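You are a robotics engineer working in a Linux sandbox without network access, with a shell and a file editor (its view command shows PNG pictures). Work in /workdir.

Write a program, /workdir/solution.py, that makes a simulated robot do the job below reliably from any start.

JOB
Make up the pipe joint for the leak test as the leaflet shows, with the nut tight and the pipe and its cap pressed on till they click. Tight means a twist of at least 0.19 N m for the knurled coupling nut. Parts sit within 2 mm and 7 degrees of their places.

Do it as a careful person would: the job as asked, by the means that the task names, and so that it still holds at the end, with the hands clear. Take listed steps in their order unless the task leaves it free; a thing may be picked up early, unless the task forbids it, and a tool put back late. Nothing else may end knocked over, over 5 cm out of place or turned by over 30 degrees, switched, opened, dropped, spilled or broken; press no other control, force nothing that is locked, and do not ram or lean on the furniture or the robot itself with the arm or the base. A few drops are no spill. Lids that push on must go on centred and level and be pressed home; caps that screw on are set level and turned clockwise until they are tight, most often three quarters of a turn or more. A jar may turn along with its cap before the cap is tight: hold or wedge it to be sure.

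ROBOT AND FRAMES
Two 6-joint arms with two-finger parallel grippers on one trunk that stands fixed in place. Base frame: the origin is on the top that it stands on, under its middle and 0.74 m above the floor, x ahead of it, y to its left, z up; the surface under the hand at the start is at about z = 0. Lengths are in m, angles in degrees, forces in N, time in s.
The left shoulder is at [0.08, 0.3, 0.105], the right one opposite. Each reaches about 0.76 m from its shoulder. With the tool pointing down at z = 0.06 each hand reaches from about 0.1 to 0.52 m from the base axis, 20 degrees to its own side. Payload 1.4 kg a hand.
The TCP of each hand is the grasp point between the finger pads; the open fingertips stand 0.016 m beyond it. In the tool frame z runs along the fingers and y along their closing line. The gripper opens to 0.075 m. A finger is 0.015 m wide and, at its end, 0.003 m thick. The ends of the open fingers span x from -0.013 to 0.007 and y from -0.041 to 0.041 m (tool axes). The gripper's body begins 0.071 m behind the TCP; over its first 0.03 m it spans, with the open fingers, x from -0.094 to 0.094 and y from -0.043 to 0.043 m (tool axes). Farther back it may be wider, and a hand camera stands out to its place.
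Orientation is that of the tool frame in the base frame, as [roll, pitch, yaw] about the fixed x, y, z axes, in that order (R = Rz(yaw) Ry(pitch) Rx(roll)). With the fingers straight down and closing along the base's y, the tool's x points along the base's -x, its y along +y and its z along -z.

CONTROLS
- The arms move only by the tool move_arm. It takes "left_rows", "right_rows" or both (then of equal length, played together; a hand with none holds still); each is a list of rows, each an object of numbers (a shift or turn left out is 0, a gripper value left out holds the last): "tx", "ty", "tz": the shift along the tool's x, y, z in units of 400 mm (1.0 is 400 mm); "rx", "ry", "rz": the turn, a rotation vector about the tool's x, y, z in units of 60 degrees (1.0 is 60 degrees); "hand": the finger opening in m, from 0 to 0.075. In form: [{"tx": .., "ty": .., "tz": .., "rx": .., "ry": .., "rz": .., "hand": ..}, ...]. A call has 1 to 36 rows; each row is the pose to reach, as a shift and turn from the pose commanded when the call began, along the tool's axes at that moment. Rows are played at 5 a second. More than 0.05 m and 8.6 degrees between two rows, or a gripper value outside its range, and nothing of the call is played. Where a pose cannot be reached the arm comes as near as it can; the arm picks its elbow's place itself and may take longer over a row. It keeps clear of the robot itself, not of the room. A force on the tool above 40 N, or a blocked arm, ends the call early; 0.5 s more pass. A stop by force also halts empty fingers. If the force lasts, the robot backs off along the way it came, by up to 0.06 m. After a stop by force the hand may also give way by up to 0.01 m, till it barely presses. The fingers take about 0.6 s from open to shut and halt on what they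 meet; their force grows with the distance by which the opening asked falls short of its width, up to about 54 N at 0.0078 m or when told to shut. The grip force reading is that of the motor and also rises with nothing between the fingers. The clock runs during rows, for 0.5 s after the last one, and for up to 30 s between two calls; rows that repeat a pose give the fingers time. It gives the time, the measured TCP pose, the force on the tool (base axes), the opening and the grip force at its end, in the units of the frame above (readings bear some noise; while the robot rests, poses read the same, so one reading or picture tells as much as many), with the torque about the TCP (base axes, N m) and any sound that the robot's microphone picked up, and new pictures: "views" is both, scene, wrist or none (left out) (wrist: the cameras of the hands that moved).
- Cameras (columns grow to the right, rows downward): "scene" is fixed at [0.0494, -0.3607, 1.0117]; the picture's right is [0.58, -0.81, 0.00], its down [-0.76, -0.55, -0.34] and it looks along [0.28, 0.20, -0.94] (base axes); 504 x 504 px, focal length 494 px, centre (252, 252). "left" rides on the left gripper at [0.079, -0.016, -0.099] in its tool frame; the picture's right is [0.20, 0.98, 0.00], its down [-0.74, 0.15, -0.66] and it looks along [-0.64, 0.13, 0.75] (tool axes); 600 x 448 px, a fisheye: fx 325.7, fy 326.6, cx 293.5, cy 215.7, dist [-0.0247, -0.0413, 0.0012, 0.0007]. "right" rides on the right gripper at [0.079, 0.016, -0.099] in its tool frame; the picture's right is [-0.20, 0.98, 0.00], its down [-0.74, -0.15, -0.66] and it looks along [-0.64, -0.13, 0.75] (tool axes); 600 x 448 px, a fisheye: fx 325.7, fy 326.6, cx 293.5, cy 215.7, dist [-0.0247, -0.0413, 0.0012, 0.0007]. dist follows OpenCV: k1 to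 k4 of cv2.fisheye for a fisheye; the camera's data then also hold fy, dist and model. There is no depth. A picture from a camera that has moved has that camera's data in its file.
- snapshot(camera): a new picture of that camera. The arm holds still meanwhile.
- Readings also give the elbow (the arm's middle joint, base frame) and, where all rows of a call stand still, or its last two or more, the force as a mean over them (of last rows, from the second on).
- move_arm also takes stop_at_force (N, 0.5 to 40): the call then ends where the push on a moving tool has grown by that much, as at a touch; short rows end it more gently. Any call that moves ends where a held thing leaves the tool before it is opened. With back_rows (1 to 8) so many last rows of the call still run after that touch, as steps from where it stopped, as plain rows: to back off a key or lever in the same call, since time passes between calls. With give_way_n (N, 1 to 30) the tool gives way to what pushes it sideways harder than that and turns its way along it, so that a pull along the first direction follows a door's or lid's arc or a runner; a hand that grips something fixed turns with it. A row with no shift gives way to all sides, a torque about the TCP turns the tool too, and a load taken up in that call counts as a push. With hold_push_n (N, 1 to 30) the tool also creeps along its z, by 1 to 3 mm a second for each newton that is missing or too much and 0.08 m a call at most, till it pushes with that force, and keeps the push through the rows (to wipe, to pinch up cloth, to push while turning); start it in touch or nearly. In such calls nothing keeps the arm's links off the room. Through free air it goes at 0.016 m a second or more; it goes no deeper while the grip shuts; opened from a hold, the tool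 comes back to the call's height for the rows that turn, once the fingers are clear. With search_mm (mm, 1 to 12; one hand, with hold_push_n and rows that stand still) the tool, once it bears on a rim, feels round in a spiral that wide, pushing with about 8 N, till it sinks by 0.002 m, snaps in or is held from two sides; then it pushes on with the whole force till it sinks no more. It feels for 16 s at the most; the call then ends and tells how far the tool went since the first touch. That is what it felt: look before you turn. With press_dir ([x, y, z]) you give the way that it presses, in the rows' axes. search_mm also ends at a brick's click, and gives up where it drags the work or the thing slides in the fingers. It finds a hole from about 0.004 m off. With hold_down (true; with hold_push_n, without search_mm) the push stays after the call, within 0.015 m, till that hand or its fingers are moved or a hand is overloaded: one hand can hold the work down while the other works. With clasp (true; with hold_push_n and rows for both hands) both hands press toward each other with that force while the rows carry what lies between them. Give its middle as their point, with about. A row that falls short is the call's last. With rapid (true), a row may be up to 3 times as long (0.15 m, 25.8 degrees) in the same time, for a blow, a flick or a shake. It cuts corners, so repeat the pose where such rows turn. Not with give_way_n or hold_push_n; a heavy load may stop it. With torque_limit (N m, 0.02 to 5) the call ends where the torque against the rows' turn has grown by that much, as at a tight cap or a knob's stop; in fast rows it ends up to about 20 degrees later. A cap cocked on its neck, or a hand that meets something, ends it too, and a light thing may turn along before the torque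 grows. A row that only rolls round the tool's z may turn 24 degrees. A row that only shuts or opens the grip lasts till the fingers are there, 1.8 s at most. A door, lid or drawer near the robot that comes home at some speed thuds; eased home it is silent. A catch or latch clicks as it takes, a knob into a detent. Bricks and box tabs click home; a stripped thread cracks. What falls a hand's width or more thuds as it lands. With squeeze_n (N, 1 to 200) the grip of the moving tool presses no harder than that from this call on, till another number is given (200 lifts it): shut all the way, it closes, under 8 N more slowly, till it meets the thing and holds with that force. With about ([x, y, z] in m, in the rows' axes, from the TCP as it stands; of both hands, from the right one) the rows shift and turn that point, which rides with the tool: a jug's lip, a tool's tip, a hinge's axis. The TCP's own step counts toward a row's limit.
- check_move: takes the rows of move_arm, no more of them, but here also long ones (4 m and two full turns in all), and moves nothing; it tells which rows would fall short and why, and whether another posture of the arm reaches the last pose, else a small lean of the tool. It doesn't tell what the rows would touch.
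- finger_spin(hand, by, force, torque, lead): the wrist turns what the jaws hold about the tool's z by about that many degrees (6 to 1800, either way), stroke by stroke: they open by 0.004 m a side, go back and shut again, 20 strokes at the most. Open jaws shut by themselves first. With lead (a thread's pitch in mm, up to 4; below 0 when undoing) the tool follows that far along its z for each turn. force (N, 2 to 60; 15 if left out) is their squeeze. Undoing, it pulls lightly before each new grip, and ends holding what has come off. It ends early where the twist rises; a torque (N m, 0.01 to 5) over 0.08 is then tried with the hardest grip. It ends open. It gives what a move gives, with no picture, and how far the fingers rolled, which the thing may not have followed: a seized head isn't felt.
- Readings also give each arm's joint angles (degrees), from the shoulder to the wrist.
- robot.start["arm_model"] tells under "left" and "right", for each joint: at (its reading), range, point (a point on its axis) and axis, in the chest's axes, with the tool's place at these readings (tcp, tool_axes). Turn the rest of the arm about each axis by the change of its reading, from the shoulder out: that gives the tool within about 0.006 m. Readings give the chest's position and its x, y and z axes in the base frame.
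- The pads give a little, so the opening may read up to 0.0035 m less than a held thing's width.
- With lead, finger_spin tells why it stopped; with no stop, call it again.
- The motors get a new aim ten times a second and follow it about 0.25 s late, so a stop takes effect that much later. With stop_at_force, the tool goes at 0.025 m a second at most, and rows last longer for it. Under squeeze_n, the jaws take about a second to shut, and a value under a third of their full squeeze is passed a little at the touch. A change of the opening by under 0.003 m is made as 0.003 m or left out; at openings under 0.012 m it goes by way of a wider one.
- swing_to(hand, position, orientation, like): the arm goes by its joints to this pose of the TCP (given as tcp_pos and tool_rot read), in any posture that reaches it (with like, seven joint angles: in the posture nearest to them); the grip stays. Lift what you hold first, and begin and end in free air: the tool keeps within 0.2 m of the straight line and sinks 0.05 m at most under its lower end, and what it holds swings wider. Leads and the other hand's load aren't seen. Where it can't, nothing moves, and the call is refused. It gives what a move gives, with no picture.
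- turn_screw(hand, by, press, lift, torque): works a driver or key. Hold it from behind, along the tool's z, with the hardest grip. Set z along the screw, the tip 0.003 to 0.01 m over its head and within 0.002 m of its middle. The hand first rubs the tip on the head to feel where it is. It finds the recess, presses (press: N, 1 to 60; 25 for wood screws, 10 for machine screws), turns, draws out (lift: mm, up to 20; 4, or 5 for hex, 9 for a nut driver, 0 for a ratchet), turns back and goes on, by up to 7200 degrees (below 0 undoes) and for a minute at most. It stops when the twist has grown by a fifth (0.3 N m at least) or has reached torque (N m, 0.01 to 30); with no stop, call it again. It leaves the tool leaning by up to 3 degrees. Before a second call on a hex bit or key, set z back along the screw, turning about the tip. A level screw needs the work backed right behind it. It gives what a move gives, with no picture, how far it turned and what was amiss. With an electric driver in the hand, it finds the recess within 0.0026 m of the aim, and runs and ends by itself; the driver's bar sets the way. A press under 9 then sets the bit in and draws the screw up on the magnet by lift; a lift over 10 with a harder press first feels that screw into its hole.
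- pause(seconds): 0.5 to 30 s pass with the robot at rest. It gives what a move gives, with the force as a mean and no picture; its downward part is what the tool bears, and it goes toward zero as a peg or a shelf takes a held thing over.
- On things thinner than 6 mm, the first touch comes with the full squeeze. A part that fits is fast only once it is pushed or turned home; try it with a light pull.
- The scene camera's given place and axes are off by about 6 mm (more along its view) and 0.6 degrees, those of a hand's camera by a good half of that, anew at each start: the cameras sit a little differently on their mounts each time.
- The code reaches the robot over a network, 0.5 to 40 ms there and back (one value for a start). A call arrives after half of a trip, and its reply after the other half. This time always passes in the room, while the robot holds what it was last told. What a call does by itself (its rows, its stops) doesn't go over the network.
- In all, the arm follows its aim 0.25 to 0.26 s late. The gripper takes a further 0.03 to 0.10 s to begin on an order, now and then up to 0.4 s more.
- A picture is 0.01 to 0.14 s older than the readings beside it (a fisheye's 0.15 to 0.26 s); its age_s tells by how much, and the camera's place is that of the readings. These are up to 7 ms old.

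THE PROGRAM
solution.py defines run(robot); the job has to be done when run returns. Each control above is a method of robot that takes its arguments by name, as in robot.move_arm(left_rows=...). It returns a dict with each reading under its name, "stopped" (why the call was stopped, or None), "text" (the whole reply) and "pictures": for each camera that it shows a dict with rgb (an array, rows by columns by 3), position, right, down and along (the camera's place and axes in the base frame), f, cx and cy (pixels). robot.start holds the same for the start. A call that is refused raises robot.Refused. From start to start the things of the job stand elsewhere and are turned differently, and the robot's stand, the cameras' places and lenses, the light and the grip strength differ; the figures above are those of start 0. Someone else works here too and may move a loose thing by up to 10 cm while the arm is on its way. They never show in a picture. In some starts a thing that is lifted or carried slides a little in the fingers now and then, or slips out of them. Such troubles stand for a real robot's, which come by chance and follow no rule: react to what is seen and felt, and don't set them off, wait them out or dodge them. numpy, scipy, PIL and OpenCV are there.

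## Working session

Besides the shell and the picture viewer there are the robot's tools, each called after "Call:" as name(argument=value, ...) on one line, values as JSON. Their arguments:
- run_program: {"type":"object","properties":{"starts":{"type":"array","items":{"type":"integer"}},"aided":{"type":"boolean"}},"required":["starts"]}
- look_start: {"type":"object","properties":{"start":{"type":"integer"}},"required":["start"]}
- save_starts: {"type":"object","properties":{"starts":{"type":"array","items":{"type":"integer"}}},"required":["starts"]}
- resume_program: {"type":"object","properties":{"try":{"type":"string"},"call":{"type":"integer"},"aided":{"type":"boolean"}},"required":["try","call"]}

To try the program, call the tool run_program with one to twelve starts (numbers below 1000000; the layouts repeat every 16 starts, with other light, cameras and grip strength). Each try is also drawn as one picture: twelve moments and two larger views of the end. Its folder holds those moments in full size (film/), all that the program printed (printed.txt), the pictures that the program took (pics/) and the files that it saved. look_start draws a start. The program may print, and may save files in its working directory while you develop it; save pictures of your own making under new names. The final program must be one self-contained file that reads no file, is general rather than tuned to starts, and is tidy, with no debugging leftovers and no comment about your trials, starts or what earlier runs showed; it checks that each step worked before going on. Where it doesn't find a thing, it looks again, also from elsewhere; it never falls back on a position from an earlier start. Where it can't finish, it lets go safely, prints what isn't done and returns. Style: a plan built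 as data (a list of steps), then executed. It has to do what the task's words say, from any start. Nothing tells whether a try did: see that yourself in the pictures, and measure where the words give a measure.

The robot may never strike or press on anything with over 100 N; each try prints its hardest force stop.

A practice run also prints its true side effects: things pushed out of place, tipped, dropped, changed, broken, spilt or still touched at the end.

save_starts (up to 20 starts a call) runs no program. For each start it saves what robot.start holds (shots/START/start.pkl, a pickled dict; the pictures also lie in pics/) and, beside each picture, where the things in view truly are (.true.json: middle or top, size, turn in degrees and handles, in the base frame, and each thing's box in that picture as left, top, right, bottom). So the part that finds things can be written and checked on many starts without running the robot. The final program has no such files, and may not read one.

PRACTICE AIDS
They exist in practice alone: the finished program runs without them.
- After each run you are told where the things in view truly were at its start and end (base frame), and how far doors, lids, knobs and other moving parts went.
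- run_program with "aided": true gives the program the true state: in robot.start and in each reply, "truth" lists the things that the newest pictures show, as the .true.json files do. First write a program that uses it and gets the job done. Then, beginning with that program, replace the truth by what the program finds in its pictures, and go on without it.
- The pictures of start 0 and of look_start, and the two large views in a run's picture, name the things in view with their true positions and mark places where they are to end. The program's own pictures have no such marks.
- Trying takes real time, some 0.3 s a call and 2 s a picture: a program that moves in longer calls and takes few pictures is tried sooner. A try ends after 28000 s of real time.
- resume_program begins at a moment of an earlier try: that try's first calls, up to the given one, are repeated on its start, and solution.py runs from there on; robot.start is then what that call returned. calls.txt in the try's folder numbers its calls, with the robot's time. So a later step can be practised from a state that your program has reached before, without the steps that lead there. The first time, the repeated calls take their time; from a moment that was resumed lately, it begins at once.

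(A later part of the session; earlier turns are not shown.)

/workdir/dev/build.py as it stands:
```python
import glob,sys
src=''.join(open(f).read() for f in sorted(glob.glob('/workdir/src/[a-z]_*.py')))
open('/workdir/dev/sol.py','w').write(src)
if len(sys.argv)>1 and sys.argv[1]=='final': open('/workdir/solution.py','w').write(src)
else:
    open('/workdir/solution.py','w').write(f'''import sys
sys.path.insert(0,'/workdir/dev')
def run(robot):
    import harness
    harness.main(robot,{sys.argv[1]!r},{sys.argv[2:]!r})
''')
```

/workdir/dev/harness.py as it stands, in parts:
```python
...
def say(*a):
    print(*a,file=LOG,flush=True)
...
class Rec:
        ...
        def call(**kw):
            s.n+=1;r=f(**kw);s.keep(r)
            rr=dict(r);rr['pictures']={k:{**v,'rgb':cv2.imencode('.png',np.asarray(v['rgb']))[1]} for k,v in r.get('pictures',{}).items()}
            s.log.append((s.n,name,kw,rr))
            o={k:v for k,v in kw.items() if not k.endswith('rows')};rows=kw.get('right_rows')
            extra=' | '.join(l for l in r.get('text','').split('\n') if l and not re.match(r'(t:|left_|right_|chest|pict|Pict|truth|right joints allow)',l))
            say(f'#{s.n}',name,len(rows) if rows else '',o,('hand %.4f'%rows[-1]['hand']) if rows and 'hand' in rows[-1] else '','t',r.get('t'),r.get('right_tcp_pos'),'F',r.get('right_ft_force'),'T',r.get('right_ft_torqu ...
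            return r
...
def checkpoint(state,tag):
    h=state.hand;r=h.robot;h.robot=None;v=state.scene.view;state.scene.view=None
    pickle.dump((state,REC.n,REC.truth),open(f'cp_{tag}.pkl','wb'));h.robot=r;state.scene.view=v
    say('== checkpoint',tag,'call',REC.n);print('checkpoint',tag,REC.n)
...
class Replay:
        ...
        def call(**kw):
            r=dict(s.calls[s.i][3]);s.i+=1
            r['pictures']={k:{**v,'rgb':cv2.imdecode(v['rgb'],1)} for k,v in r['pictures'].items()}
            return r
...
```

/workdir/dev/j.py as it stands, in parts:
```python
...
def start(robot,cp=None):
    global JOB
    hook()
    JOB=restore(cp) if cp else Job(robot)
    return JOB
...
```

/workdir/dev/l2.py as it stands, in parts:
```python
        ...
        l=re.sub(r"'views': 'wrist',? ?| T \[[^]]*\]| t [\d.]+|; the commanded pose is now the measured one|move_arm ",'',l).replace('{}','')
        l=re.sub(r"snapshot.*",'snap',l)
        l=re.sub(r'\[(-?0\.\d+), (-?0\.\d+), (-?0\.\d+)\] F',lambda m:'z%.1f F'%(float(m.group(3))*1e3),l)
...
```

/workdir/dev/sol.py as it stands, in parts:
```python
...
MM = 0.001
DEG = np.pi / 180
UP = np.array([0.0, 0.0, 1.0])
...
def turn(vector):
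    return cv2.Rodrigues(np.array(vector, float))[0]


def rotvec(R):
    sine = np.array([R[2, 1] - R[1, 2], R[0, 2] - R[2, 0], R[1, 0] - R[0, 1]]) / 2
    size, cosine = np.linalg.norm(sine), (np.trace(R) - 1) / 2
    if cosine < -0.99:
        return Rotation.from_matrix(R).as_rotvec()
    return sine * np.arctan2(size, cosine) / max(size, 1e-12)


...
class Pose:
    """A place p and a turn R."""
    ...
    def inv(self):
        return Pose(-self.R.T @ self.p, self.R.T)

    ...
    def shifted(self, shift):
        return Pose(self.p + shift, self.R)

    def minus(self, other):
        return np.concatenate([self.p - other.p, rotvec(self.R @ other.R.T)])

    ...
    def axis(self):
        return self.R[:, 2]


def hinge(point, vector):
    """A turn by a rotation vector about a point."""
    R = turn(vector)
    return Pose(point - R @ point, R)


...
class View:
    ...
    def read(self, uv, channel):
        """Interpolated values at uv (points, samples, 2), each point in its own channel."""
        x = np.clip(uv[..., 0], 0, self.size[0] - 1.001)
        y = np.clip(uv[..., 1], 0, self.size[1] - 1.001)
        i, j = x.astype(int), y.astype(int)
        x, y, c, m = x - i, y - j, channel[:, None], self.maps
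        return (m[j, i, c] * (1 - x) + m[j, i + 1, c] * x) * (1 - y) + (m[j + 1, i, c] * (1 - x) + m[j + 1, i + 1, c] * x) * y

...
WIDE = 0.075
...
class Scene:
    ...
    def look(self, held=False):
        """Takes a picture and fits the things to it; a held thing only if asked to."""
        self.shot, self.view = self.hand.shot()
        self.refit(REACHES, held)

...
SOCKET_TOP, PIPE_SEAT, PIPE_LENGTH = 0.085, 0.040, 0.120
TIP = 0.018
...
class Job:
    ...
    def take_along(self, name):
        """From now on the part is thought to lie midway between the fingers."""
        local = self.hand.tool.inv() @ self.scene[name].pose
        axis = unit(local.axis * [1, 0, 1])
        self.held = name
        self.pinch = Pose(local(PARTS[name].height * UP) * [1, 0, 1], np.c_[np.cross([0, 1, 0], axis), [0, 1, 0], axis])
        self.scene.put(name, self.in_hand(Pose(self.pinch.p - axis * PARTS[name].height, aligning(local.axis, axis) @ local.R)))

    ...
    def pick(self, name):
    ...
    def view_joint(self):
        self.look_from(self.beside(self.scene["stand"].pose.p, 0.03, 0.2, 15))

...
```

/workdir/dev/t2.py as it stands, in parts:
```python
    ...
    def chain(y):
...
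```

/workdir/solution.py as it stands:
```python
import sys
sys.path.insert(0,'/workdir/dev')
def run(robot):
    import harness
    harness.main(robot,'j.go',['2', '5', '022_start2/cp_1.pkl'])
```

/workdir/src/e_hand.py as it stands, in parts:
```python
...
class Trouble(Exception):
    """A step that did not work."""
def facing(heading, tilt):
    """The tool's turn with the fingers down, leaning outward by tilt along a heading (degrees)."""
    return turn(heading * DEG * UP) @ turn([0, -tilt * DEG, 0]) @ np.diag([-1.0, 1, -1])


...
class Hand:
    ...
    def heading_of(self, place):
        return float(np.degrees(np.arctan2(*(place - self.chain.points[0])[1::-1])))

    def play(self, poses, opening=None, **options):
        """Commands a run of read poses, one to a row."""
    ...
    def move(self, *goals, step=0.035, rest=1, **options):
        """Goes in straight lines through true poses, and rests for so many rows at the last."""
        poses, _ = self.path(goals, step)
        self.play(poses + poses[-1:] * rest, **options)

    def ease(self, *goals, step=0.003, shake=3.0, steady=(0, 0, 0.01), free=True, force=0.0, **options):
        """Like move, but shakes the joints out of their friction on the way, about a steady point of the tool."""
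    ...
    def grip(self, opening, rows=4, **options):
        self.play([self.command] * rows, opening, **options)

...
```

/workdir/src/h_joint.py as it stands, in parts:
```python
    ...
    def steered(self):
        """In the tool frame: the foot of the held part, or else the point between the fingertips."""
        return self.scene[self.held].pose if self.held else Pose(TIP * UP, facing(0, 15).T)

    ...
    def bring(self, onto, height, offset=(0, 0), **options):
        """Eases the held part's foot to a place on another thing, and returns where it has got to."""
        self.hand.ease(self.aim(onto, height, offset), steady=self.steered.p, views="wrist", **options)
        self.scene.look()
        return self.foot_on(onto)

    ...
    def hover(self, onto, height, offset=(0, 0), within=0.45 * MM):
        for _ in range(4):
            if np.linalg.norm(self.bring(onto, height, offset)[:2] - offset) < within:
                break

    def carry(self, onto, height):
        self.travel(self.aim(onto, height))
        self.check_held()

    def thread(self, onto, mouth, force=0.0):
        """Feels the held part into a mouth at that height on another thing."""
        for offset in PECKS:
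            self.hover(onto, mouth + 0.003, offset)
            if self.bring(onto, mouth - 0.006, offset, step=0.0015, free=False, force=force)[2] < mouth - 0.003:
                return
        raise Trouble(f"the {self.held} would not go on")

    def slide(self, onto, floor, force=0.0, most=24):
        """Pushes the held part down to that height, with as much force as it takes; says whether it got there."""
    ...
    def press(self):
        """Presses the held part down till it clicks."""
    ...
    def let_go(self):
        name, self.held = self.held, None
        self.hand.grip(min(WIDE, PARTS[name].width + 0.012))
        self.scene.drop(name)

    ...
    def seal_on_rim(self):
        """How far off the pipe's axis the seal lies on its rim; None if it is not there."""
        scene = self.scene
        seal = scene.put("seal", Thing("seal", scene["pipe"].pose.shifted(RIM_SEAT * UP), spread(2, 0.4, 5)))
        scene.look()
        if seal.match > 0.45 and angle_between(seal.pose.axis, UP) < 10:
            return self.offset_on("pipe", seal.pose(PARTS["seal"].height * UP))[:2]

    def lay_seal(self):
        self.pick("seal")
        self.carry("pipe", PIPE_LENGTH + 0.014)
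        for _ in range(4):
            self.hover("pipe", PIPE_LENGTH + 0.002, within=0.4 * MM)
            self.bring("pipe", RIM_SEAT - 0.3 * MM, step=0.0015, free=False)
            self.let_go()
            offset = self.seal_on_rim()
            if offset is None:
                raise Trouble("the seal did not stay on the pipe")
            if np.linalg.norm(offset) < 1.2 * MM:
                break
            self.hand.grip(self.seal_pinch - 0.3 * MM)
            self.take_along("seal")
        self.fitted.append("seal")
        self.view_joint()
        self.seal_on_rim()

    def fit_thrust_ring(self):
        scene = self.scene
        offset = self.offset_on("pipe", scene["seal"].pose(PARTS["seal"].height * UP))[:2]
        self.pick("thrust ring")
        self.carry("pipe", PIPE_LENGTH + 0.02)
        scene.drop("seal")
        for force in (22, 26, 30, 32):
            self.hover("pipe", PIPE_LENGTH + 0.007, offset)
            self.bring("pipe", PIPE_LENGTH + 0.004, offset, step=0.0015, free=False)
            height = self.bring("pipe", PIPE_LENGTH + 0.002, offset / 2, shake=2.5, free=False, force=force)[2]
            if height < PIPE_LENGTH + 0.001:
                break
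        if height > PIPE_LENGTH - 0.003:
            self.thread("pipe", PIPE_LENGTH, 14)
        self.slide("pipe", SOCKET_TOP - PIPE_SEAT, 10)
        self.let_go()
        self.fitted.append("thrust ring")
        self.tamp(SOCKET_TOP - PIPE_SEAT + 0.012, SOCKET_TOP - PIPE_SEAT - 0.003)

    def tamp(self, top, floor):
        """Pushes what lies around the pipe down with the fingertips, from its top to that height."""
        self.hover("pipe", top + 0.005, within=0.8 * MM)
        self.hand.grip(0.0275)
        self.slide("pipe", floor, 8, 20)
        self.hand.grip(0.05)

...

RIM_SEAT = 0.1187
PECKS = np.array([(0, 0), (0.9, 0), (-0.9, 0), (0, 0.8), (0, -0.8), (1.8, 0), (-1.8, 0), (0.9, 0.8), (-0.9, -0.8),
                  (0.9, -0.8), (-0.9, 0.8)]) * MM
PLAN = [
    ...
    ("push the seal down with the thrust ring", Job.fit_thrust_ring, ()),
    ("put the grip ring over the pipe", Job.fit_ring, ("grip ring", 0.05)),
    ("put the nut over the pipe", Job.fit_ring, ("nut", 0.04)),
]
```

```bash
cd /workdir; python dev/l2.py 33 31 999
```

```text
#31 14 z30.0 F-1,1,0 o47.9/0 | sea.87/143 lin.92/73
  > straddle seal 0 15 -> True
#32 4 h31.0 z30.1 F-0,1,1 o32.5/8
#33 2 h37.5 z30.1 F-0,0,-1 o37.6/0
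#34 3 h32.8 z30.1 F0,-0,1 o33.0/2
#35 2 h37.5 z30.1 F-0,-0,-0 o37.9/0
#36 3 h33.0 z30.1 F-0,0,0 o33.0/0
#37 2 h37.5 z30.1 F0,1,0 o37.1/0
#38 3 h32.8 z30.1 F-1,-0,0 o33.0/0
#39 2 h37.5 z30.1 F-0,0,0 o37.1/0
#40 3 h32.6 z30.1 F0,1,0 o33.0/0
#41 2 h37.5 z30.1 F-0,0,-0 o37.1/0
#42 3 h32.4 z30.1 F1,-0,-0 o32.8/4
#43 2 h37.5 z30.1 F-0,0,0 o37.7/0
#44 3 h32.6 z30.1 F-0,0,-1 o33.0/1
#45 12 z47.4 F0,-0,-1 o32.8/0 | seal loc [.5 . 6.5] tilt .1 foot [ 56.2 233.1 -2.7 ] T(349 39 z20 t0 y-89)
#46 6 z34.2 F-0,0,1 o32.8/0
#47 4 h48.0 z33.2 F-1,-1,1 o47.8/0
#48 5 z58.8 F-0,-0,-1 o47.8/0
#49 4 h75.0 z61.8 F-2,0,-0 o74.8/0
#50 10 z195.1 F-0,-0,0 o74.8/0 | sta.81/73 pip1.00/57
  > find ring board -> True
  > find seal -> True
  > find grip ring -> True
  > find liner -> True
  > find thrust ring -> True
#51 5 z179.8 F-1,-1,-1 o74.8/0 | sta.87/17 sea1.00/85 gri1.00/58 lin.98/41 thr.48/42
  > choose_grip seal -> (30, 15)
#52 9 z73.9 F1,1,1 o74.8/0 | sea.78/108 gri1.00/106 lin.94/63 thr.63/84
#53 11 h48.0 z50.7 F-1,-0,-1 o47.8/0 | sea.78/123 gri.99/114 lin.94/32 thr.61/62
#54 14 z28.9 F0,-1,-1 o47.8/0 | sea.81/132 gri.94/113 lin.94/29 thr.63/67
#55 9 z29.5 F1,0,1 o47.8/0 | sea.82/134 gri.96/116 lin.97/30 thr.67/73
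  > straddle seal 30 15 -> True
#56 4 h31.0 z29.5 F0,-0,1 o32.5/9
#57 2 h37.5 z29.1 F1,2,0 o37.4/0
#58 3 h32.8 z29.2 F0,-1,-0 o33.0/3
#59 2 h37.5 z29.3 F-1,-0,-0 o37.9/0
#60 3 h33.0 z29.3 F-0,-1,0 o33.0/1
#61 12 z46.9 F-0,-1,-0 o33.0/1 | sea.80/137 seal loc [ .1 -.1 6.6] tilt 1.1 foot [ 56.3 234.2 -3.0] T(348 40 z37 t1 y-90)
  > pick seal -> None
#62 14 z179.5 F1,1,1 o33.0/1 | pip.92/113 sea.62/105 seal loc [ .1 -.1 6.6] tilt .7 foot [ 1.0 2.1 132.7] T(367 -198 z174 t1 y-151)
#63 12 z168.6 F0,-1,0 o33.0/1 | pip.83/97 sea.62/105 seal loc [ .1 -.1 6.6] tilt .3 foot [ -.5 -2.0 121.5] T(367 -202 z163 t0 y-151)
#64 9 z168.8 F-1,-0,-0 o33.0/1 | pip.90/107 sea.62/105 seal loc [ .1 -.1 6.6] tilt .2 foot [ -.3 -.1 122.2 ] T(366 -200 z163 t0 y-151)
#65 11 z165.6 F0,-0,0 o33.0/1 | pip.87/103 sea.62/105 seal loc [ .1 -.1 6.6] tilt .2 foot [ -.8 .5 118.9] T(366 -199 z160 t0 y-151)
#66 4 h46.0 z165.6 F-1,0,-0 o46.1/0
#67 snap | sta.85/134 pip.75/95 gri1.00/57 lin.85/35 sea.88/147 TIPS [ 2.0 .8 111.5]
  > seal_on_rim [-1.47  0.9 ] T(366 -200 z157 t3 y-151)
#68 4 h32.7 z165.5 F-1,1,-0 o33.0/0
#69 10 z168.3 F-2,0,-2 o33.0/0 | pip.81/94 seal loc [.9 . 7.4] tilt .6 foot [ -.6 .7 12.9 ] T(366 -200 z157 t3 y-151)
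#70 9 z168.7 F-0,-0,-2 o33.0/1 | pip.80/93 seal loc [.9 . 7.4] tilt .5 foot [ -.4 .6 121.6] T(366 -200 z157 t3 y-151)
#71 9 z169.0 F2,0,-0 o33.0/0 | pip.80/93 seal loc [.9 . 7.4] tilt .1 foot [ .0 .6 121.8] T(366 -200 z157 t3 y-151)
#72 9 z169.3 F-0,0,0 o33.0/1 | pip.81/94 seal loc [.9 . 7.4] tilt .2 foot [ .5 .6 122.4] T(366 -200 z157 t3 y-151)
#73 12 z167.2 F-1,-0,0 o33.0/0 | pip.83/96 seal loc [.9 . 7.4] tilt .6 foot [ 1.1 .5 12.3 ] T(366 -200 z157 t3 y-151)
#74 4 h46.0 z167.2 F-0,-0,0 o46.1/0
#75 snap | sta.89/140 pip.72/92 gri1.00/57 lin.85/35 sea.88/147 TIPS [ 4.3 .6 113.0]
  > seal_on_rim [-2.13  0.96] T(366 -200 z157 t3 y-151)
#76 4 h32.7 z167.2 F0,-0,-1 o33.2/0
#77 10 z170.2 F0,0,-1 o33.0/0 | pip.87/103 seal loc [3.8 . 7.7] tilt .3 foot [ .7 .4 122.5] T(366 -200 z157 t3 y-151)
#78 9 z170.5 F-1,-0,0 o33.2/0 | pip.90/106 seal loc [3.8 . 7.7] tilt .3 foot [ .4 .3 122.5] T(366 -200 z157 t3 y-151)
#79 9 z170.3 F2,0,1 o33.0/0 | pip.88/103 seal loc [3.8 . 7.7] tilt .2 foot [ .6 .1 122.5] T(366 -200 z157 t3 y-151)
#80 9 z170.1 F-1,0,-1 o33.0/1 | pip.89/105 seal loc [3.8 . 7.7] tilt .2 foot [ .3 .3 122.5] T(366 -200 z157 t3 y-151)
#81 11 z166.0 F-2,0,-1 o33.0/0 | pip.79/101 seal loc [3.8 . 7.7] tilt .5 foot [ . .6 118.2] T(366 -200 z157 t3 y-151)
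#82 4 h46.0 z166.0 F-1,-0,-1 o46.1/0
#83 snap | sta.88/139 pip.76/99 nut1.00/16 gri1.00/57 lin.86/36 sea.87/148 TIPS [ 5.4 .3 111.8]
  > seal_on_rim [-2.54  0.94] T(366 -200 z157 t3 y-151)
#84 4 h32.7 z165.9 F-2,1,-1 o33.2/0
#85 10 z167.7 F0,1,-1 o33.2/0 | pip.84/100 seal loc [5.7 . 6.0] tilt .7 foot [ -1.0 .3 121.6] T(366 -200 z157 t3 y-151)
#86 9 z167.7 F-0,0,-1 o33.2/0 | pip.79/93 seal loc [5.7 . 6.0] tilt .1 foot [ -.5 .4 121.5] T(366 -200 z157 t3 y-151)
#87 9 z168.3 F-1,1,-1 o33.2/0 | pip.88/103 seal loc [5.7 . 6.0] tilt .3 foot [ .5 -.0 122.3] T(366 -200 z157 t3 y-151)
#88 9 z168.7 F-1,-0,-2 o33.2/1 | pip.85/100 seal loc [5.7 . 6.0] tilt .4 foot [ 1.1 .0 122.5] T(366 -200 z157 t3 y-151)
#89 11 z164.5 F-0,1,-0 o33.2/0 | pip.85/104 seal loc [5.7 . 6.0] tilt .2 foot [ 1.0 .2 118.5 ] T(366 -200 z157 t3 y-151)
#90 4 h46.0 z164.5 F0,-1,0 o46.1/0
#91 snap | sta.86/132 pip.73/101 nut1.00/17 gri1.00/57 lin.86/36 sea.79/133 TIPS [ 8.5 -.2 11.4]
  > seal_on_rim [-2.11  0.87] T(366 -200 z157 t3 y-151)
#92 4 h32.7 z164.5 F-1,1,-1 o33.2/0
#93 5 z195.6 F2,-1,2 o33.2/0 | pip.80/88 seal loc [8.4 . 4.5] tilt 6.6 foot [-37. -.2 15.2] T(366 -200 z157 t3 y-151)
#94 snap | pip.81/91 sea.93/106 seal loc [ 365.6 -204.0 16.7] tilt 3.7 foot [-344.9 -202.4 -85.5] T(366 -200 z157 t3 y-151)
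  > seal_on_rim [-1.81  0.82] T(366 -200 z157 t3 y-151)
    pipeT(367 -200 z40 t0 y-43) sealT(366 -200 z157 t3 y-151)
== checkpoint 2 call 94
===== 3 push the seal down with the thrust ring
  > choose_grip thrust ring -> (-15, 15)
#95 17 z85.7 F-1,-2,-1 o33.2/0 | seal loc [ 365.6 -204.0 16.7] tilt 3.7 foot [-131.0 2.3 -205.3] T(366 -200 z157 t3 y-151)
#96 11 h47.7 z61.1 F0,-1,-1 o48.1/0 | seal loc [ 365.7 -204.0 16.7] tilt 3.7 foot [-132.9 -3.8 -222.1] T(366 -200 z157 t3 y-151)
#97 15 z39.4 F-3,-3,-2 o48.1/0 | seal loc [ 365.7 -204.0 16.7] tilt 3.6 foot [-13.8 -1.9 -248.6] T(366 -200 z157 t3 y-151)
#98 9 z40.1 F0,1,1 o48.1/0 | seal loc [ 365.8 -204.0 16.7] tilt 3.6 foot [-13.1 -1.3 -247.3] T(366 -200 z157 t3 y-151)
#99 9 z37.2 F-0,-0,0 o48.1/0 | seal loc [ 365.8 -204.0 16.7] tilt 3.6 foot [-132.5 .6 -249.9 ] T(366 -200 z157 t3 y-151)
  > straddle thrust ring -15 15 -> True
#100 4 h0.0 z38.8 F-0,0,1 o32.1/54
#101 18 z64.9 F-1,-2,-1 o32.1/54 | thr.36/79 thrust ring loc [ .3 .3 12.8] tilt 1.8 foot [ 82.1 309.6 5.6] T(350 120 z44 t0 y-90)
  > pick thrust ring -> None
#102 16 z193.1 F0,0,0 o32.1/54 | pip.89/91 thr.45/99 thrust ring loc [ .2 .0 12.3] tilt .3 foot [ 1.1 -.6 138.4] T(370 -199 z177 t1 y-113)
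#103 13 z181.2 F0,0,0 o32.1/54 | pip.80/80 thr.45/99 thrust ring loc [ .2 .0 12.3] tilt .4 foot [ -2.1 .9 126.9] T(366 -199 z165 t1 y-113)
#104 11 z180.0 F2,-0,2 o32.1/54 | pip.81/81 thr.45/99 thrust ring loc [ .2 .0 12.3] tilt .1 foot [ -2.0 .0 126.0] T(367 -200 z164 t0 y-113)
#105 24 z157.9 F0,0,11 o32.1/54 | pip.85/92 thr.45/99 thrust ring loc [ .2 .0 12.3] tilt 2.8 foot [ -1.9 -.6 104.1] T(367 -200 z142 t3 y-114)
#106 14 z142.8 F1,0,10 o32.1/53 | pip.84/80 thr.45/99 thrust ring loc [ .2 .0 12.3] tilt .4 foot [-1.2 -.6 88.7 ] T(368 -200 z128 t1 y-114)
#107 14 z127.7 F-0,0,10 o32.1/54 | pip.82/68 thr.45/99 thrust ring loc [ .2 .0 12.3] tilt .4 foot [-.7 -.2 73.3] T(368 -200 z113 t1 y-114)
#108 13 z113.3 F1,-0,11 o32.1/54 | pip.73/50 thr.45/99 thrust ring loc [ .2 .0 12.3] tilt .4 foot [-.8 -.5 58.8 ] T(367 -200 z98 t1 y-114)
#109 13 z100.4 F-1,-1,11 o32.0/53 | thr.45/99 thrust ring loc [ .2 .0 12.3] tilt .2 foot [-2.6 -.4 45.6] T(368 -200 z85 t0 y-114)
#110 18 z101.3 F-1,0,-0 o32.1/54 | pip.69/16 thr.45/99 thrust ring loc [ .2 .0 12.3] tilt .5 foot [-2.7 -.2 45.6] T(368 -200 z85 t1 y-114)
  > slide pipe 0.045000000000000005 10 -> True
#111 4 h45.7 z101.3 F0,0,1 o46.1/0
#112 14 z116.2 F-1,-1,-1 o46.1/0 | sta.47/93 pip.71/119 gri1.00/60 lin.95/35 TIPS [ .3 -.9 61.9 ]sealT(367 -200 z80 t0 y-152) thruT(367 -200 z85 t0 y-114)
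#113 9 z115.9 F-1,1,-1 o46.1/0 | sta.52/103 pip.68/113 gri1.00/60 lin.95/35 TIPS [ .0 .4 61.4]sealT(367 -200 z80 t0 y-152) thruT(367 -200 z85 t0 y-114)
#114 4 h27.5 z116.4 F-0,0,0 o27.0/0
#115 20 z110.2 F-3,-0,12 o27.0/0 | sta.70/124 pip.21/7 gri1.00/61 lin.97/36 TIPS [-.4 -.1 57.1]sealT(367 -200 z77 t6 y-152) thruT(367 -200 z82 t6 y-114)
#116 13 z102.3 F-2,-1,15 o27.0/0 | sta.36/58 gri1.00/61 lin.97/29 TIPS [-2.1 -.1 48.6]sealT(367 -200 z70 t6 y-152) thruT(367 -200 z74 t6 y-114)
#117 10 z102.1 F-1,-0,16 o27.0/0 | sta.38/61 gri1.00/61 lin.94/30 TIPS [-2.1 -.2 48.6]sealT(367 -200 z69 t6 y-152) thruT(367 -200 z74 t6 y-114)
#118 12 z101.3 F-1,-1,20 o27.0/0 | sta.69/117 gri1.00/61 lin.96/26 TIPS [ .3 -.3 48.7]sealT(367 -200 z70 t2 y-152) thruT(367 -200 z75 t2 y-114)
#119 24 z103.5 F-0,0,-0 o27.0/0 | sta.67/116 gri1.00/61 lin.96/26 TIPS [ .6 -.4 49.5]sealT(367 -200 z70 t1 y-152) thruT(367 -200 z75 t1 y-114)
  > slide pipe 0.042 8 20 -> False
#120 4 h50.0 z103.0 F0,0,0 o50.2/0
    pipeT(367 -200 z40 t0 y-43) sealT(367 -200 z70 t1 y-152) thrust ringT(367 -200 z75 t1 y-114)
== checkpoint 3 call 120
===== 4 put the grip ring over the pipe
  > choose_grip grip ring -> (0, 15)
#121 17 z83.6 F-2,-1,0 o50.2/0 | gri1.00/125 lin1.00/77
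#122 11 h48.4 z58.1 F1,-0,-0 o50.2/0 | gri1.00/141 lin1.00/84
#123 16 z31.3 F-1,-1,-1 o50.2/0 | gri.96/155 lin1.00/99
#124 9 z30.8 F1,1,1 o50.2/0 | gri.94/152 lin1.00/99
  > straddle grip ring 0 15 -> True
#125 4 h0.0 z30.8 F1,2,2 o33.2/54
#126 17 z54.6 F1,2,-0 o33.2/54 | gri.64/103 grip ring loc [ 1.8 -.1 12.0] tilt .2 foot [142.5 206.9 .6] T(438 41 z40 t0 y-90)
  > pick grip ring -> None
#127 15 z183.9 F2,1,2 o33.2/54 | pip.80/83 gri.48/78 grip ring loc [ 1.8 -.3 12.0] tilt .4 foot [ -.0 .6 133.2] T(367 -199 z172 t1 y-115)
#128 12 z173.9 F0,-0,-0 o33.2/54 | pip.76/74 gri.48/78 grip ring loc [ 1.8 -.3 12.0] tilt .3 foot [ -.0 -1.0 122.9] T(368 -201 z163 t0 y-115)
#129 9 z174.2 F-1,-0,-1 o33.2/54 | pip.77/76 gri.48/78 grip ring loc [ 1.8 -.3 12.0] tilt .1 foot [ .0 .7 123.2] T(367 -199 z162 t1 y-114)
#130 9 z174.0 F-0,-0,0 o33.2/54 | pip.74/74 gri.48/78 grip ring loc [ 1.8 -.3 12.0] tilt .1 foot [ -. .1 122.6] T(367 -199 z162 t1 y-115)
#131 15 z165.4 F-2,-1,-1 o33.2/54 | pip.73/66 gri.48/78 grip ring loc [ 1.8 -.3 12.0] tilt .1 foot [ -.4 -.0 114.2 ] T(367 -200 z154 t1 y-115)
  > thread pipe 0.12 -> None
#132 14 z149.6 F-1,-1,-0 o33.2/54 | pip.74/84 gri.48/78 grip ring loc [ 1.8 -.3 12.0] tilt .2 foot [ .2 -.3 98.3] T(367 -200 z138 t1 y-115)
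#133 14 z134.0 F-1,-0,0 o33.2/54 | pip.67/71 gri.48/78 grip ring loc [ 1.8 -.3 12.0] tilt .2 foot [-.2 .3 82.8] T(367 -199 z122 t1 y-115)
#134 14 z117.3 F-2,-0,-1 o33.2/54 | pip.70/68 gri.48/78 grip ring loc [ 1.8 -.3 12.0] tilt .2 foot [-.5 -.5 65.9] T(366 -200 z106 t1 y-115)
#135 14 z101.5 F-1,1,-0 o33.2/54 | pip.45/19 gri.48/78 grip ring loc [ 1.8 -.3 12.0] tilt .3 foot [ 1.1 -.4 51.5] T(367 -200 z90 t1 y-115)
#136 9 z101.3 F-1,-0,1 o33.2/54 | pip.39/17 gri.48/78 grip ring loc [ 1.8 -.3 12.0] tilt .5 foot [ .5 -.2 51.0] T(366 -200 z90 t0 y-115)
#137 12 z101.0 F1,1,5 o32.8/54 | pip.44/19 gri.48/78 grip ring loc [ 1.8 -.3 12.0] tilt .5 foot [ .5 -.2 51.3] T(366 -200 z90 t0 y-115)
#138 12 z100.7 F1,2,7 o32.8/54 | pip.45/20 gri.48/78 grip ring loc [ 1.8 -.3 12.0] tilt .4 foot [ .2 -.5 51.6] T(366 -200 z90 t0 y-115)
#139 12 z100.3 F-2,1,12 o32.6/54 | pip.36/8 gri.48/78 grip ring loc [ 1.8 -.3 12.0] tilt .4 foot [ .6 -.7 51.4 ] T(367 -200 z90 t0 y-115)
#140 12 z99.9 F0,-0,16 o32.6/54 | pip.44/17 gri.48/78 grip ring loc [ 1.8 -.3 12.0] tilt .4 foot [ .8 -.5 51.3] T(367 -200 z90 t0 y-115)
#141 12 z99.6 F-1,-0,20 o32.6/54 | pip.42/17 gri.48/78 grip ring loc [ 1.8 -.3 12.0] tilt .8 foot [-.1 -.5 5.5] T(367 -200 z90 t0 y-115)
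#142 25 z101.4 F1,0,2 o33.0/54 | pip.45/20 gri.48/78 grip ring loc [ 1.8 -.3 12.0] tilt .3 foot [ .6 -.5 51.6] T(367 -200 z90 t1 y-115)
  > slide pipe 0.05 -> True
#143 4 h46.4 z100.0 F1,0,-0 o46.1/0
#144 9 z195.8 F1,1,1 o46.1/0 | sta.78/112 pip.80/97 nut.98/48 lin.84/31
    pipeT(367 -200 z40 t0 y-43) sealT(367 -200 z70 t1 y-152) thrust ringT(367 -200 z75 t1 y-116) grip ringT(367 -200 z87 t1 y-115)
== checkpoint 4 call 144
===== 5 put the nut over the pipe
  > choose_grip nut -> (0, 15)
#145 12 z96.4 F0,-0,1 o46.1/0 | nut.92/171 cap.96/99
#146 11 h68.0 z76.5 F0,-0,-0 o68.0/0 | nut.91/181 cap.94/60
#147 18 z39.2 F-0,-0,0 o68.0/0 | nut.84/184 cap1.00/21
  > straddle nut 0 15 -> True
#148 4 h0.0 z39.3 F-1,1,1 o52.9/54
#149 17 z64.1 F-0,-0,0 o52.9/54 | nut.85/197 nut loc [-.3 -.0 9.6] tilt .1 foot [ -8.6 -221.2 -6.0] T(358 -437 z33 t0 y-89)
  > pick nut -> None
#150 15 z204.4 F-1,-0,-0 o52.9/54 | pip.60/41 nut.86/201 nut loc [-.3 -.0 9.6] tilt .3 foot [ -1.7 -3.5 134.8] T(368 -203 z173 t0 y-47)
#151 12 z192.0 F-1,-0,-1 o52.9/54 | pip.52/32 nut.86/201 nut loc [-.3 -.0 9.6] tilt .1 foot [ .1 .3 122.2] T(368 -199 z161 t0 y-46)
#152 15 z183.8 F-3,-0,-3 o52.9/54 | pip.45/26 nut.86/201 nut loc [-.3 -.0 9.6] tilt .1 foot [ .8 .1 114.1] T(369 -199 z153 t0 y-47)
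  > thread pipe 0.12 -> None
#153 14 z167.9 F-2,-0,-1 o52.9/54 | pip.23/10 nut.86/201 nut loc [-.3 -.0 9.6] tilt .1 foot [ .2 -.9 98.1 ] T(369 -200 z137 t0 y-47)
#154 14 z151.9 F-2,-0,-2 o52.9/54 | pip.45/28 nut.86/201 nut loc [-.3 -.0 9.6] tilt .2 foot [-1.4 -.4 82.1] T(367 -200 z121 t0 y-47)
#155 14 z135.8 F-0,0,-0 o52.9/54 | pip.72/59 nut.86/201 nut loc [-.3 -.0 9.6] tilt .3 foot [-.4 .0 65.5] T(367 -200 z105 t0 y-47)
#156 14 z119.7 F-1,0,-1 o52.9/53 | pip.75/75 nut.86/201 nut loc [-.3 -.0 9.6] tilt .1 foot [-.7 -.1 49.3 ] T(368 -200 z88 t0 y-47)
#157 12 z110.4 F-0,-2,-0 o52.9/55 | pip.71/52 nut.86/201 nut loc [-.3 -.0 9.6] tilt .2 foot [-1.7 -.4 4.1] T(367 -200 z79 t0 y-47)
#158 9 z110.1 F-1,-0,-0 o52.9/54 | pip.74/53 nut.86/201 nut loc [-.3 -.0 9.6] tilt .2 foot [-.6 .3 39.3] T(367 -199 z79 t0 y-47)
  > slide pipe 0.04 -> True
#159 4 h66.0 z110.1 F-0,0,-1 o66.0/0
#160 9 z195.3 F1,0,0 o66.0/0 | sta.37/55 pip.57/69 lin.84/31
    pipeT(367 -200 z40 t0 y-43) sealT(367 -200 z70 t1 y-152) thrust ringT(367 -200 z75 t1 y-116) grip ringT(367 -200 z87 t1 y-115) nutT(367 -200 z76 t0 y-46)
== checkpoint 5 call 160
```

```bash
cd /workdir; cat > dev/x6.py <<'E'
from harness import *
import harness as H, j
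def over(job,z,roll=0,tilt=0):
    base=job.scene['stand'].pose
    return Pose(base(z*UP),facing(job.hand.heading_of(base.p)+roll,tilt))
def approach(job):
    hand,sc=job.hand,job.scene
    hand.move(over(job,0.185,0,12),opening=WIDE)
    hand.move(over(job,0.13,0,5),over(job,0.102),step=0.015,views='wrist');sc.look()
    hand.ease(over(job,0.102),views='wrist');sc.look()
    say('J',np.degrees(hand.q),np.degrees(hand.chain.range).T)
def strokes(robot,cp):
    job=j.start(robot,cp);hand,sc=job.hand,job.scene
    approach(job);checkpoint(job,'n')
    base=hand.command
    roll=lambda a,dz=0: hinge(base.p,base.axis*a*DEG)@base.shifted(-dz*MM*UP)
    a=0
    for k in range(7):
        hand.play([roll(x) for x in np.linspace(a,-60,8)[1:]]+[roll(-60)],opening=0.066,rapid=True)
        hand.grip(0)
        for a in (-40,-20,0,20,40,60):
            hand.play([roll(x,3) for x in (a-14,a-7,a,a)],views='wrist' if a==60 else 'none')
            tz=hand.torque[2];say('RES',k,a,'lagdeg %.1f'%(hand.command.minus(hand.read)[5]/DEG),'Tz',tz,'z',hand.read.p[2],j.tt('nut') if a==60 else '',hand.sounds)
            if abs(tz)>0.45: break
        hand.play([hand.read]*2,opening=0.066)
        if abs(tz)>0.45: break
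    job.hand.move(over(job,0.13,0,5),over(job,0.185,0,12),opening=WIDE);job.view_joint()
    say(*[n+j.tt(n) for n in job.fitted+['fitting stand']]);checkpoint(job,'t')
def spin(robot,cp,torque='0.35'):
    job=j.start(robot,cp);hand,sc=job.hand,job.scene
    approach(job)
    for k in range(3):
        hand.call('finger_spin',hand='right',by=900,force=20,torque=float(torque),lead=3);say(hand.text);hand.command=hand.read
        hand.grip(0.066,rows=1,views='wrist');say(*[n+j.tt(n) for n in job.fitted+['fitting stand']])
E
python dev/build.py x6.strokes 033_start2/cp_5.pkl
```

```text
(no output)
```

Call:
resume_program(try="033_start2", call=160, aided=true)

```text
start 2: the program ran to its end; ended at 541 s after 68 calls; force stops 0; side effects: none; picture: runs/034_start2/film.png
truly, at the start (base frame, m): fitting stand middle [0.38, -0.2, 0.043], turned -90.0 degrees; rubber seal middle [0.35, 0.04, 0.023], turned -90.0 degrees; thrust ring middle [0.35, 0.12, 0.022], turned -90.0 degrees; grip ring middle [0.44, 0.04, 0.023], turned -90.0 degrees; pipe liner middle [0.402, 0.117, 0.022], turned -114.0 degrees; marked pipe middle [0.449, -0.509, 0.068], turned -89.0 degrees; knurled coupling nut middle [0.358, -0.436, 0.029], turned -89.0 degrees; push-on cap middle [0.37, -0.517, 0.031], turned 31.0 degrees; coupling board middle [0.399, -0.47, 0.014], turned -89.0 degrees; ring board middle [0.395, 0.08, 0.012], turned -90.0 degrees
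truly, at the end (base frame, m): fitting stand middle [0.38, -0.2, 0.043], turned -90.0 degrees; rubber seal middle [0.367, -0.2, 0.073], turned -152.0 degrees; thrust ring middle [0.367, -0.2, 0.081], turned -117.0 degrees; grip ring middle [0.367, -0.2, 0.094], turned -115.0 degrees; pipe liner middle [0.402, 0.117, 0.022], turned -114.0 degrees; marked pipe middle [0.367, -0.2, 0.1], turned -43.0 degrees; knurled coupling nut middle [0.367, -0.2, 0.09], turned -154.0 degrees; push-on cap middle [0.37, -0.516, 0.031], turned 31.0 degrees; ring board middle [0.394, 0.08, 0.012], turned -90.0 degrees; pipe joint leaflet middle [0.626, -0.212, 0.133], turned -91.0 degrees; coupling board middle [0.399, -0.47, 0.014], turned -89.0 degrees
checkpoint n 163
checkpoint t 228
```

```bash
cd /workdir; python dev/l2.py 34 | grep -v "^#[0-9]* [248] "
```

```text
#162 7 z102.8 F0,0,0 o75.0/0 | sta.34/63 pip.46/59 lin1.00/15 TIPS [-.7 -.7 47.4]sealT(367 -200 z70 t1 y-152) thruT(367 -200 z75 t1 y-117) gripT(367 -200 z87 t1 y-115) nutT(367 -200 z76 t0 y-47)
#163 9 z100.1 F-2,-1,-1 o75.0/0 | sta.34/63 pip.48/59 lin1.00/10 TIPS [ .4 -.5 44.3]sealT(367 -200 z70 t1 y-152) thruT(367 -200 z75 t1 y-117) gripT(367 -200 z87 t1 y-115) nutT(367 -200 z76 t0 y-47)
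J [16.9 22.  84.1 74.8 87.5 -2.9] [[-148.  -88.    2.  -88.    2. -118.]
 [ 173.  118.  175.   88.  178.  118.]]
== checkpoint n call 163
RES 0 -40 lagdeg -1.3 Tz 0.06 z 0.099  heard: snap
RES 0 -20 lagdeg -0.6 Tz 0.06 z 0.0993  heard: snap
RES 0 0 lagdeg -0.6 Tz 0.05 z 0.0994  heard: snap
RES 0 20 lagdeg -0.9 Tz 0.05 z 0.0998  heard: snap
RES 0 40 lagdeg -1.4 Tz 0.05 z 0.1001  heard: snap
RES 0 60 lagdeg -1.0 Tz 0.1 z 0.1 T(367 -200 z75 t0 y-165) heard: snap
RES 1 -40 lagdeg -0.8 Tz 0.05 z 0.0998  heard: snap
RES 1 -20 lagdeg -0.7 Tz 0.04 z 0.1001  heard: snap
RES 1 0 lagdeg -0.5 Tz 0.04 z 0.1004  heard: snap
RES 1 20 lagdeg -1.0 Tz 0.1 z 0.1006  heard: snap
RES 1 40 lagdeg -1.0 Tz 0.05 z 0.1007  heard: snap
RES 1 60 lagdeg -1.4 Tz 0.08 z 0.1008 T(367 -200 z74 t0 y78) heard: snap
RES 2 -40 lagdeg -0.8 Tz 0.09 z 0.0999  heard: snap
RES 2 -20 lagdeg -0.5 Tz 0.01 z 0.1001  heard: snap
RES 2 0 lagdeg -0.5 Tz 0.04 z 0.1004  heard: snap
RES 2 20 lagdeg -1.1 Tz 0.05 z 0.1006  heard: snap
RES 2 40 lagdeg -1.1 Tz 0.07 z 0.1008  heard: snap
RES 2 60 lagdeg -1.2 Tz 0.02 z 0.1008 T(367 -200 z73 t0 y-40) heard: snap
RES 3 -40 lagdeg -0.7 Tz 0.07 z 0.1002  heard: snap
RES 3 -20 lagdeg -0.9 Tz 0.1 z 0.1005  heard: snap
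RES 3 0 lagdeg -0.8 Tz 0.09 z 0.1005  heard: snap
RES 3 20 lagdeg -0.7 Tz 0.09 z 0.1011  heard: snap
RES 3 40 lagdeg -1.4 Tz 0.07 z 0.1014  heard: snap
RES 3 60 lagdeg -1.1 Tz 0.03 z 0.1012 T(367 -200 z72 t0 y-159) heard: snap
RES 4 -40 lagdeg -0.9 Tz 0.08 z 0.0999  heard: snap
RES 4 -20 lagdeg -0.6 Tz 0.1 z 0.1003  heard: snap
RES 4 0 lagdeg -0.8 Tz 0.1 z 0.1006  heard: snap
RES 4 20 lagdeg -1.1 Tz 0.03 z 0.1007  heard: snap
RES 4 40 lagdeg -0.7 Tz 0.05 z 0.1009  heard: snap
RES 4 60 lagdeg -1.4 Tz 0.02 z 0.101 T(367 -200 z71 t0 y83) heard: snap
RES 5 -40 lagdeg -0.6 Tz 0.05 z 0.0992  heard: snap
RES 5 -20 lagdeg -0.8 Tz 0.08 z 0.0994  heard: snap
RES 5 0 lagdeg -1.0 Tz 0.09 z 0.0998  heard: snap
RES 5 20 lagdeg -1.1 Tz 0.05 z 0.1001  heard: snap
RES 5 40 lagdeg -1.1 Tz 0.03 z 0.1003  heard: snap
RES 5 60 lagdeg -1.3 Tz 0.07 z 0.1003 T(367 -200 z70 t0 y-35) heard: snap
RES 6 -40 lagdeg -0.7 Tz 0.07 z 0.0989  heard: snap
RES 6 -20 lagdeg -0.5 Tz 0.1 z 0.0992  heard: snap
RES 6 0 lagdeg -0.9 Tz 0.05 z 0.0994  heard: snap
RES 6 20 lagdeg -1.1 Tz 0.08 z 0.0997  heard: snap
RES 6 40 lagdeg -0.8 Tz 0.07 z 0.0999  heard: snap
RES 6 60 lagdeg -1.5 Tz 0.03 z 0.1 T(367 -200 z69 t0 y-154) heard: snap
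#227 13 h75.0 z177.5 F1,-1,-0 o75.0/0
#228 5 z195.5 F-4,-1,-2 o75.0/0 | sta.35/52 pip.56/67 lin.84/31
pipeT(367 -200 z40 t0 y-43) sealT(367 -200 z70 t1 y-152) thrust ringT(367 -200 z75 t1 y-117) grip ringT(367 -200 z87 t1 y-115) nutT(367 -200 z69 t0 y-154) fitting standT(380 -200 z0 t0 y-90)
== checkpoint t call 228
```

```bash
cd /workdir; sed -i 's/    approach(job);checkpoint(job,.n.)/    approach(job);hand.sounds="";checkpoint(job,"n")/; s/for k in range(7):/for k in range(12):/' dev/x6.py; python dev/build.py x6.strokes 034_start2/cp_t.pkl
```

```text
(no output)
```

Call:
resume_program(try="034_start2", call=228, aided=true)

```text
start 2: the program ran to its end; ended at 578 s after 26 calls; force stops 0; side effects: cf nut is still touched; picture: runs/035_start2/film.png
truly, at the start (base frame, m): fitting stand middle [0.38, -0.2, 0.043], turned -90.0 degrees; rubber seal middle [0.35, 0.04, 0.023], turned -90.0 degrees; thrust ring middle [0.35, 0.12, 0.022], turned -90.0 degrees; grip ring middle [0.44, 0.04, 0.023], turned -90.0 degrees; pipe liner middle [0.402, 0.117, 0.022], turned -114.0 degrees; marked pipe middle [0.449, -0.509, 0.068], turned -89.0 degrees; knurled coupling nut middle [0.358, -0.436, 0.029], turned -89.0 degrees; push-on cap middle [0.37, -0.517, 0.031], turned 31.0 degrees; coupling board middle [0.399, -0.47, 0.014], turned -89.0 degrees; ring board middle [0.395, 0.08, 0.012], turned -90.0 degrees
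truly, at the end (base frame, m): fitting stand middle [0.38, -0.201, 0.043], turned -95.0 degrees; pipe liner middle [0.402, 0.117, 0.022], turned -114.0 degrees; marked pipe middle [0.367, -0.2, 0.1], turned -47.0 degrees; knurled coupling nut middle [0.367, -0.2, 0.088], turned -52.0 degrees; push-on cap middle [0.37, -0.516, 0.031], turned 31.0 degrees; ring board middle [0.394, 0.08, 0.012], turned -90.0 degrees; pipe joint leaflet middle [0.626, -0.212, 0.133], turned -91.0 degrees; coupling board middle [0.399, -0.47, 0.014], turned -89.0 degrees
checkpoint n 231
, right_rows=rows, **options)
    ~~~~~~~~~^^^^^^^^^^^^^^^^^^^^^^^^^^^^^^^^^^^^^^^^
  File "/workdir/dev/sol.py", line 854, in call
    self.note(getattr(self.robot, control)(**arguments))
              ~~~~~~~~~~~~~~~~~~~~~~~~~~~~^^^^^^^^^^^^^
  File "/workdir/dev/harness.py", line 18, in call
    s.n+=1;r=f(**kw);s.keep(r)
             ~^^^^^^
           ~~~~~~~~~~~~^^
Refused: row 1 steps farther than a row can; nothing moved
```

```bash
cd /workdir; python dev/l2.py 35 | grep -v "^#[0-9]* [248] "
```

```text
#230 7 z102.2 F1,-0,1 o75.0/0 | sta.30/56 pip.49/64 lin1.00/12 TIPS [ .4 -1.3 47. ]sealT(367 -200 z70 t1 y-152) thruT(367 -200 z75 t1 y-117) gripT(367 -200 z87 t1 y-115) nutT(367 -200 z69 t0 y-154)
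#231 9 z100.1 F2,0,1 o75.0/0 | sta.33/63 pip.51/65 lin1.00/12 TIPS [ 2.1 1.9 44.3]sealT(367 -200 z70 t1 y-152) thruT(367 -200 z75 t1 y-117) gripT(367 -200 z87 t1 y-115) nutT(367 -200 z69 t0 y-154)
J [17.3 22.3 83.6 74.7 87.5 -2.7] [[-148.  -88.    2.  -88.    2. -118.]
 [ 173.  118.  175.   88.  178.  118.]]
== checkpoint n call 231
RES 0 -40 lagdeg -0.9 Tz 0.1 z 0.0988
RES 0 -20 lagdeg -0.9 Tz 0.06 z 0.099
RES 0 0 lagdeg -0.7 Tz 0.07 z 0.0993
RES 0 20 lagdeg -1.1 Tz 0.04 z 0.0995
RES 0 40 lagdeg -1.3 Tz 0.01 z 0.0998
RES 0 60 lagdeg -1.6 Tz 0.06 z 0.0997 T(367 -200 z68 t0 y88)
RES 1 -40 lagdeg -1.4 Tz 0.08 z 0.0987
RES 1 -20 lagdeg -0.8 Tz 0.08 z 0.099
RES 1 0 lagdeg -1.0 Tz 0.09 z 0.0994
RES 1 20 lagdeg -0.9 Tz 0.11 z 0.0996
RES 1 40 lagdeg -0.8 Tz 0.04 z 0.0998
RES 1 60 lagdeg -2.2 Tz 0.17 z 0.0996 T(367 -200 z67 t0 y-29)
RES 2 -40 lagdeg -3.1 Tz 0.37 z 0.0983
RES 2 -20 lagdeg -9.4 Tz 1.37 z 0.0984
Traceback (most recent call last):
  File "/workdir/dev/harness.py", line 61, in main
    getattr(importlib.import_module(name),fn or 'run')(REC,*args)
    ~~~~~~~~~~~~~~~~~~~~~~~~~~~~~~~~~~~~~~~~~~~~~~~~~~^^^^^^^^^^^
  File "/workdir/dev/x6.py", line 25, in strokes
    hand.play([hand.read]*2,opening=0.066)
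    ~~~~~~~~~^^^^^^^^^^^^^^^^^^^^^^^^^^^^^
  File "/workdir/dev/sol.py", line 891, in play
    self.call("move_arm", right_rows=rows, **options)
    ~~~~~~~~~^^^^^^^^^^^^^^^^^^^^^^^^^^^^^^^^^^^^^^^^
  File "/workdir/dev/sol.py", line 854, in call
    self.note(getattr(self.robot, control)(**arguments))
              ~~~~~~~~~~~~~~~~~~~~~~~~~~~~^^^^^^^^^^^^^
  File "/workdir/dev/harness.py", line 18, in call
    s.n+=1;r=f(**kw);s.keep(r)
             ~^^^^^^
Refused: row 1 steps farther than a row can; nothing moved
```

```bash
cd /workdir; python - <<'E'
s=open('src/h_joint.py').read()
s=s.replace("Pose(TIP * UP, facing(0, 15).T)","Pose([0.004, 0, TIP], facing(0, 15).T)")
a=s.index("    def lay_seal(self):");b=s.index("    def fit_thrust_ring(self):")
s=s[:a]+'''    def lay_seal(self):
        self.pick("seal")
        self.carry("pipe", PIPE_LENGTH + 0.014)
        for tries_left in (2, 1, 0):
            self.hover("pipe", PIPE_LENGTH + 0.002, within=0.5 * MM)
            self.bring("pipe", RIM_SEAT - 0.3 * MM, step=0.0015, free=False)
            self.let_go()
            offset = self.seal_on_rim()
            if offset is None:
                raise Trouble("the seal did not stay on the pipe")
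            if np.linalg.norm(offset) < 2 * MM or not tries_left:
                break
            self.hand.grip(self.seal_pinch - 1.2 * MM)
            self.take_along("seal")
        self.fitted.append("seal")
        self.view_joint()
        self.seal_on_rim()

'''+s[b:]
s=s.replace("self.tamp(SOCKET_TOP - PIPE_SEAT + 0.012, SOCKET_TOP - PIPE_SEAT - 0.003)","self.tamp(0.057, 0.046)")
s=s.replace('''

RIM_SEAT =''','''
    def upright(self, height, tilt=0):
        """The tool's pose with the TCP at that height on the joint's axis."""
        base = self.scene["stand"].pose
        return Pose(base(height * UP), facing(self.hand.heading_of(base.p), tilt))

    def tighten(self):
        hand = self.hand
        hand.move(self.upright(0.185, 12), self.upright(0.13, 5), self.upright(0.1), step=0.015, opening=WIDE, views="wrist")
        self.scene.look()
        hand.ease(self.upright(0.1))
        middle = hand.command

        def roll(angle, step, push=0.0, **options):
            start = middle.inv() @ hand.command
            start = rotvec(start.R)[2] / DEG
            angles = np.linspace(start, angle, int(abs(angle - start) / step) + 2)[1:]
            poses = [middle @ Pose(push * UP, turn(a * DEG * UP)) for a in angles]
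            hand.play(poses + poses[-1:], **options)
            return rotvec((middle.inv() @ hand.read).R)[2] / DEG

        for _ in range(12):
            angle = roll(-80, 23, opening=0.066)
            hand.grip(0)
            roll(-78, 8, 0.003)
            while angle < 75 and hand.torque[2] < TIGHT:
                if hand.torque[2] < 0.16:
                    angle = roll(80, 8, 0.003, torque_limit=0.12)
                else:
                    angle = roll(angle + hand.torque[2] / 0.16 + 3, 8, 0.003)
            if hand.torque[2] >= TIGHT:
                break
        else:
            raise Trouble("the nut did not come tight")
        roll(angle, 8)
        hand.grip(WIDE)
        roll(0, 23)
        hand.move(self.upright(0.13, 5), self.upright(0.185, 12), step=0.015)
        self.view_joint()

    def fit_liner(self):
        self.pick("liner")
        self.carry("pipe", PIPE_LENGTH + 0.014)
        self.thread("pipe", PIPE_LENGTH)
        self.slide("pipe", PIPE_LENGTH - 0.017, most=16)
        self.let_go()
        self.fitted.append("liner")
        self.view_joint()

    def fit_cap(self):
        self.pick("cap")
        self.carry("pipe", PIPE_LENGTH + 0.016)
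        self.thread("pipe", PIPE_LENGTH + 0.002)
        self.slide("pipe", PIPE_LENGTH - 0.03, most=4)
        self.press()
        self.let_go()
        self.fitted.append("cap")
        self.view_joint()


TIGHT = 0.5
RIM_SEAT =''')
s=s.replace('''("grip ring", 0.05)),''','''("grip ring", 0.052)),''')
s=s.replace('''("nut", 0.04)),
''','''("nut", 0.037)),
    ("screw the nut tight", Job.tighten, ()),
    ("put the liner into the pipe", Job.fit_liner, ()),
    ("press the cap on", Job.fit_cap, ()),
''')
open('src/h_joint.py','w').write(s)
E
sed -i 's/| T \\\[\[^]\]\*\\\]| t/| t/' dev/l2.py
python - <<'E'
s=open('/workdir/dev/l2.py').read()
s=s.replace("        l=re.sub(r\"snapshot","        l=re.sub(r' T \\[\\S+, \\S+, (\\S+)\\]',lambda m:' Tz'+m.group(1) if abs(float(m.group(1)))>0.14 and os.environ.get('TZ_') else '',l)\n        l=re.sub(r\"snapshot")
open('/workdir/dev/l2.py','w').write(s)
E
python dev/build.py j.go 6 8 034_start2/cp_t.pkl
```

```text
(no output)
```

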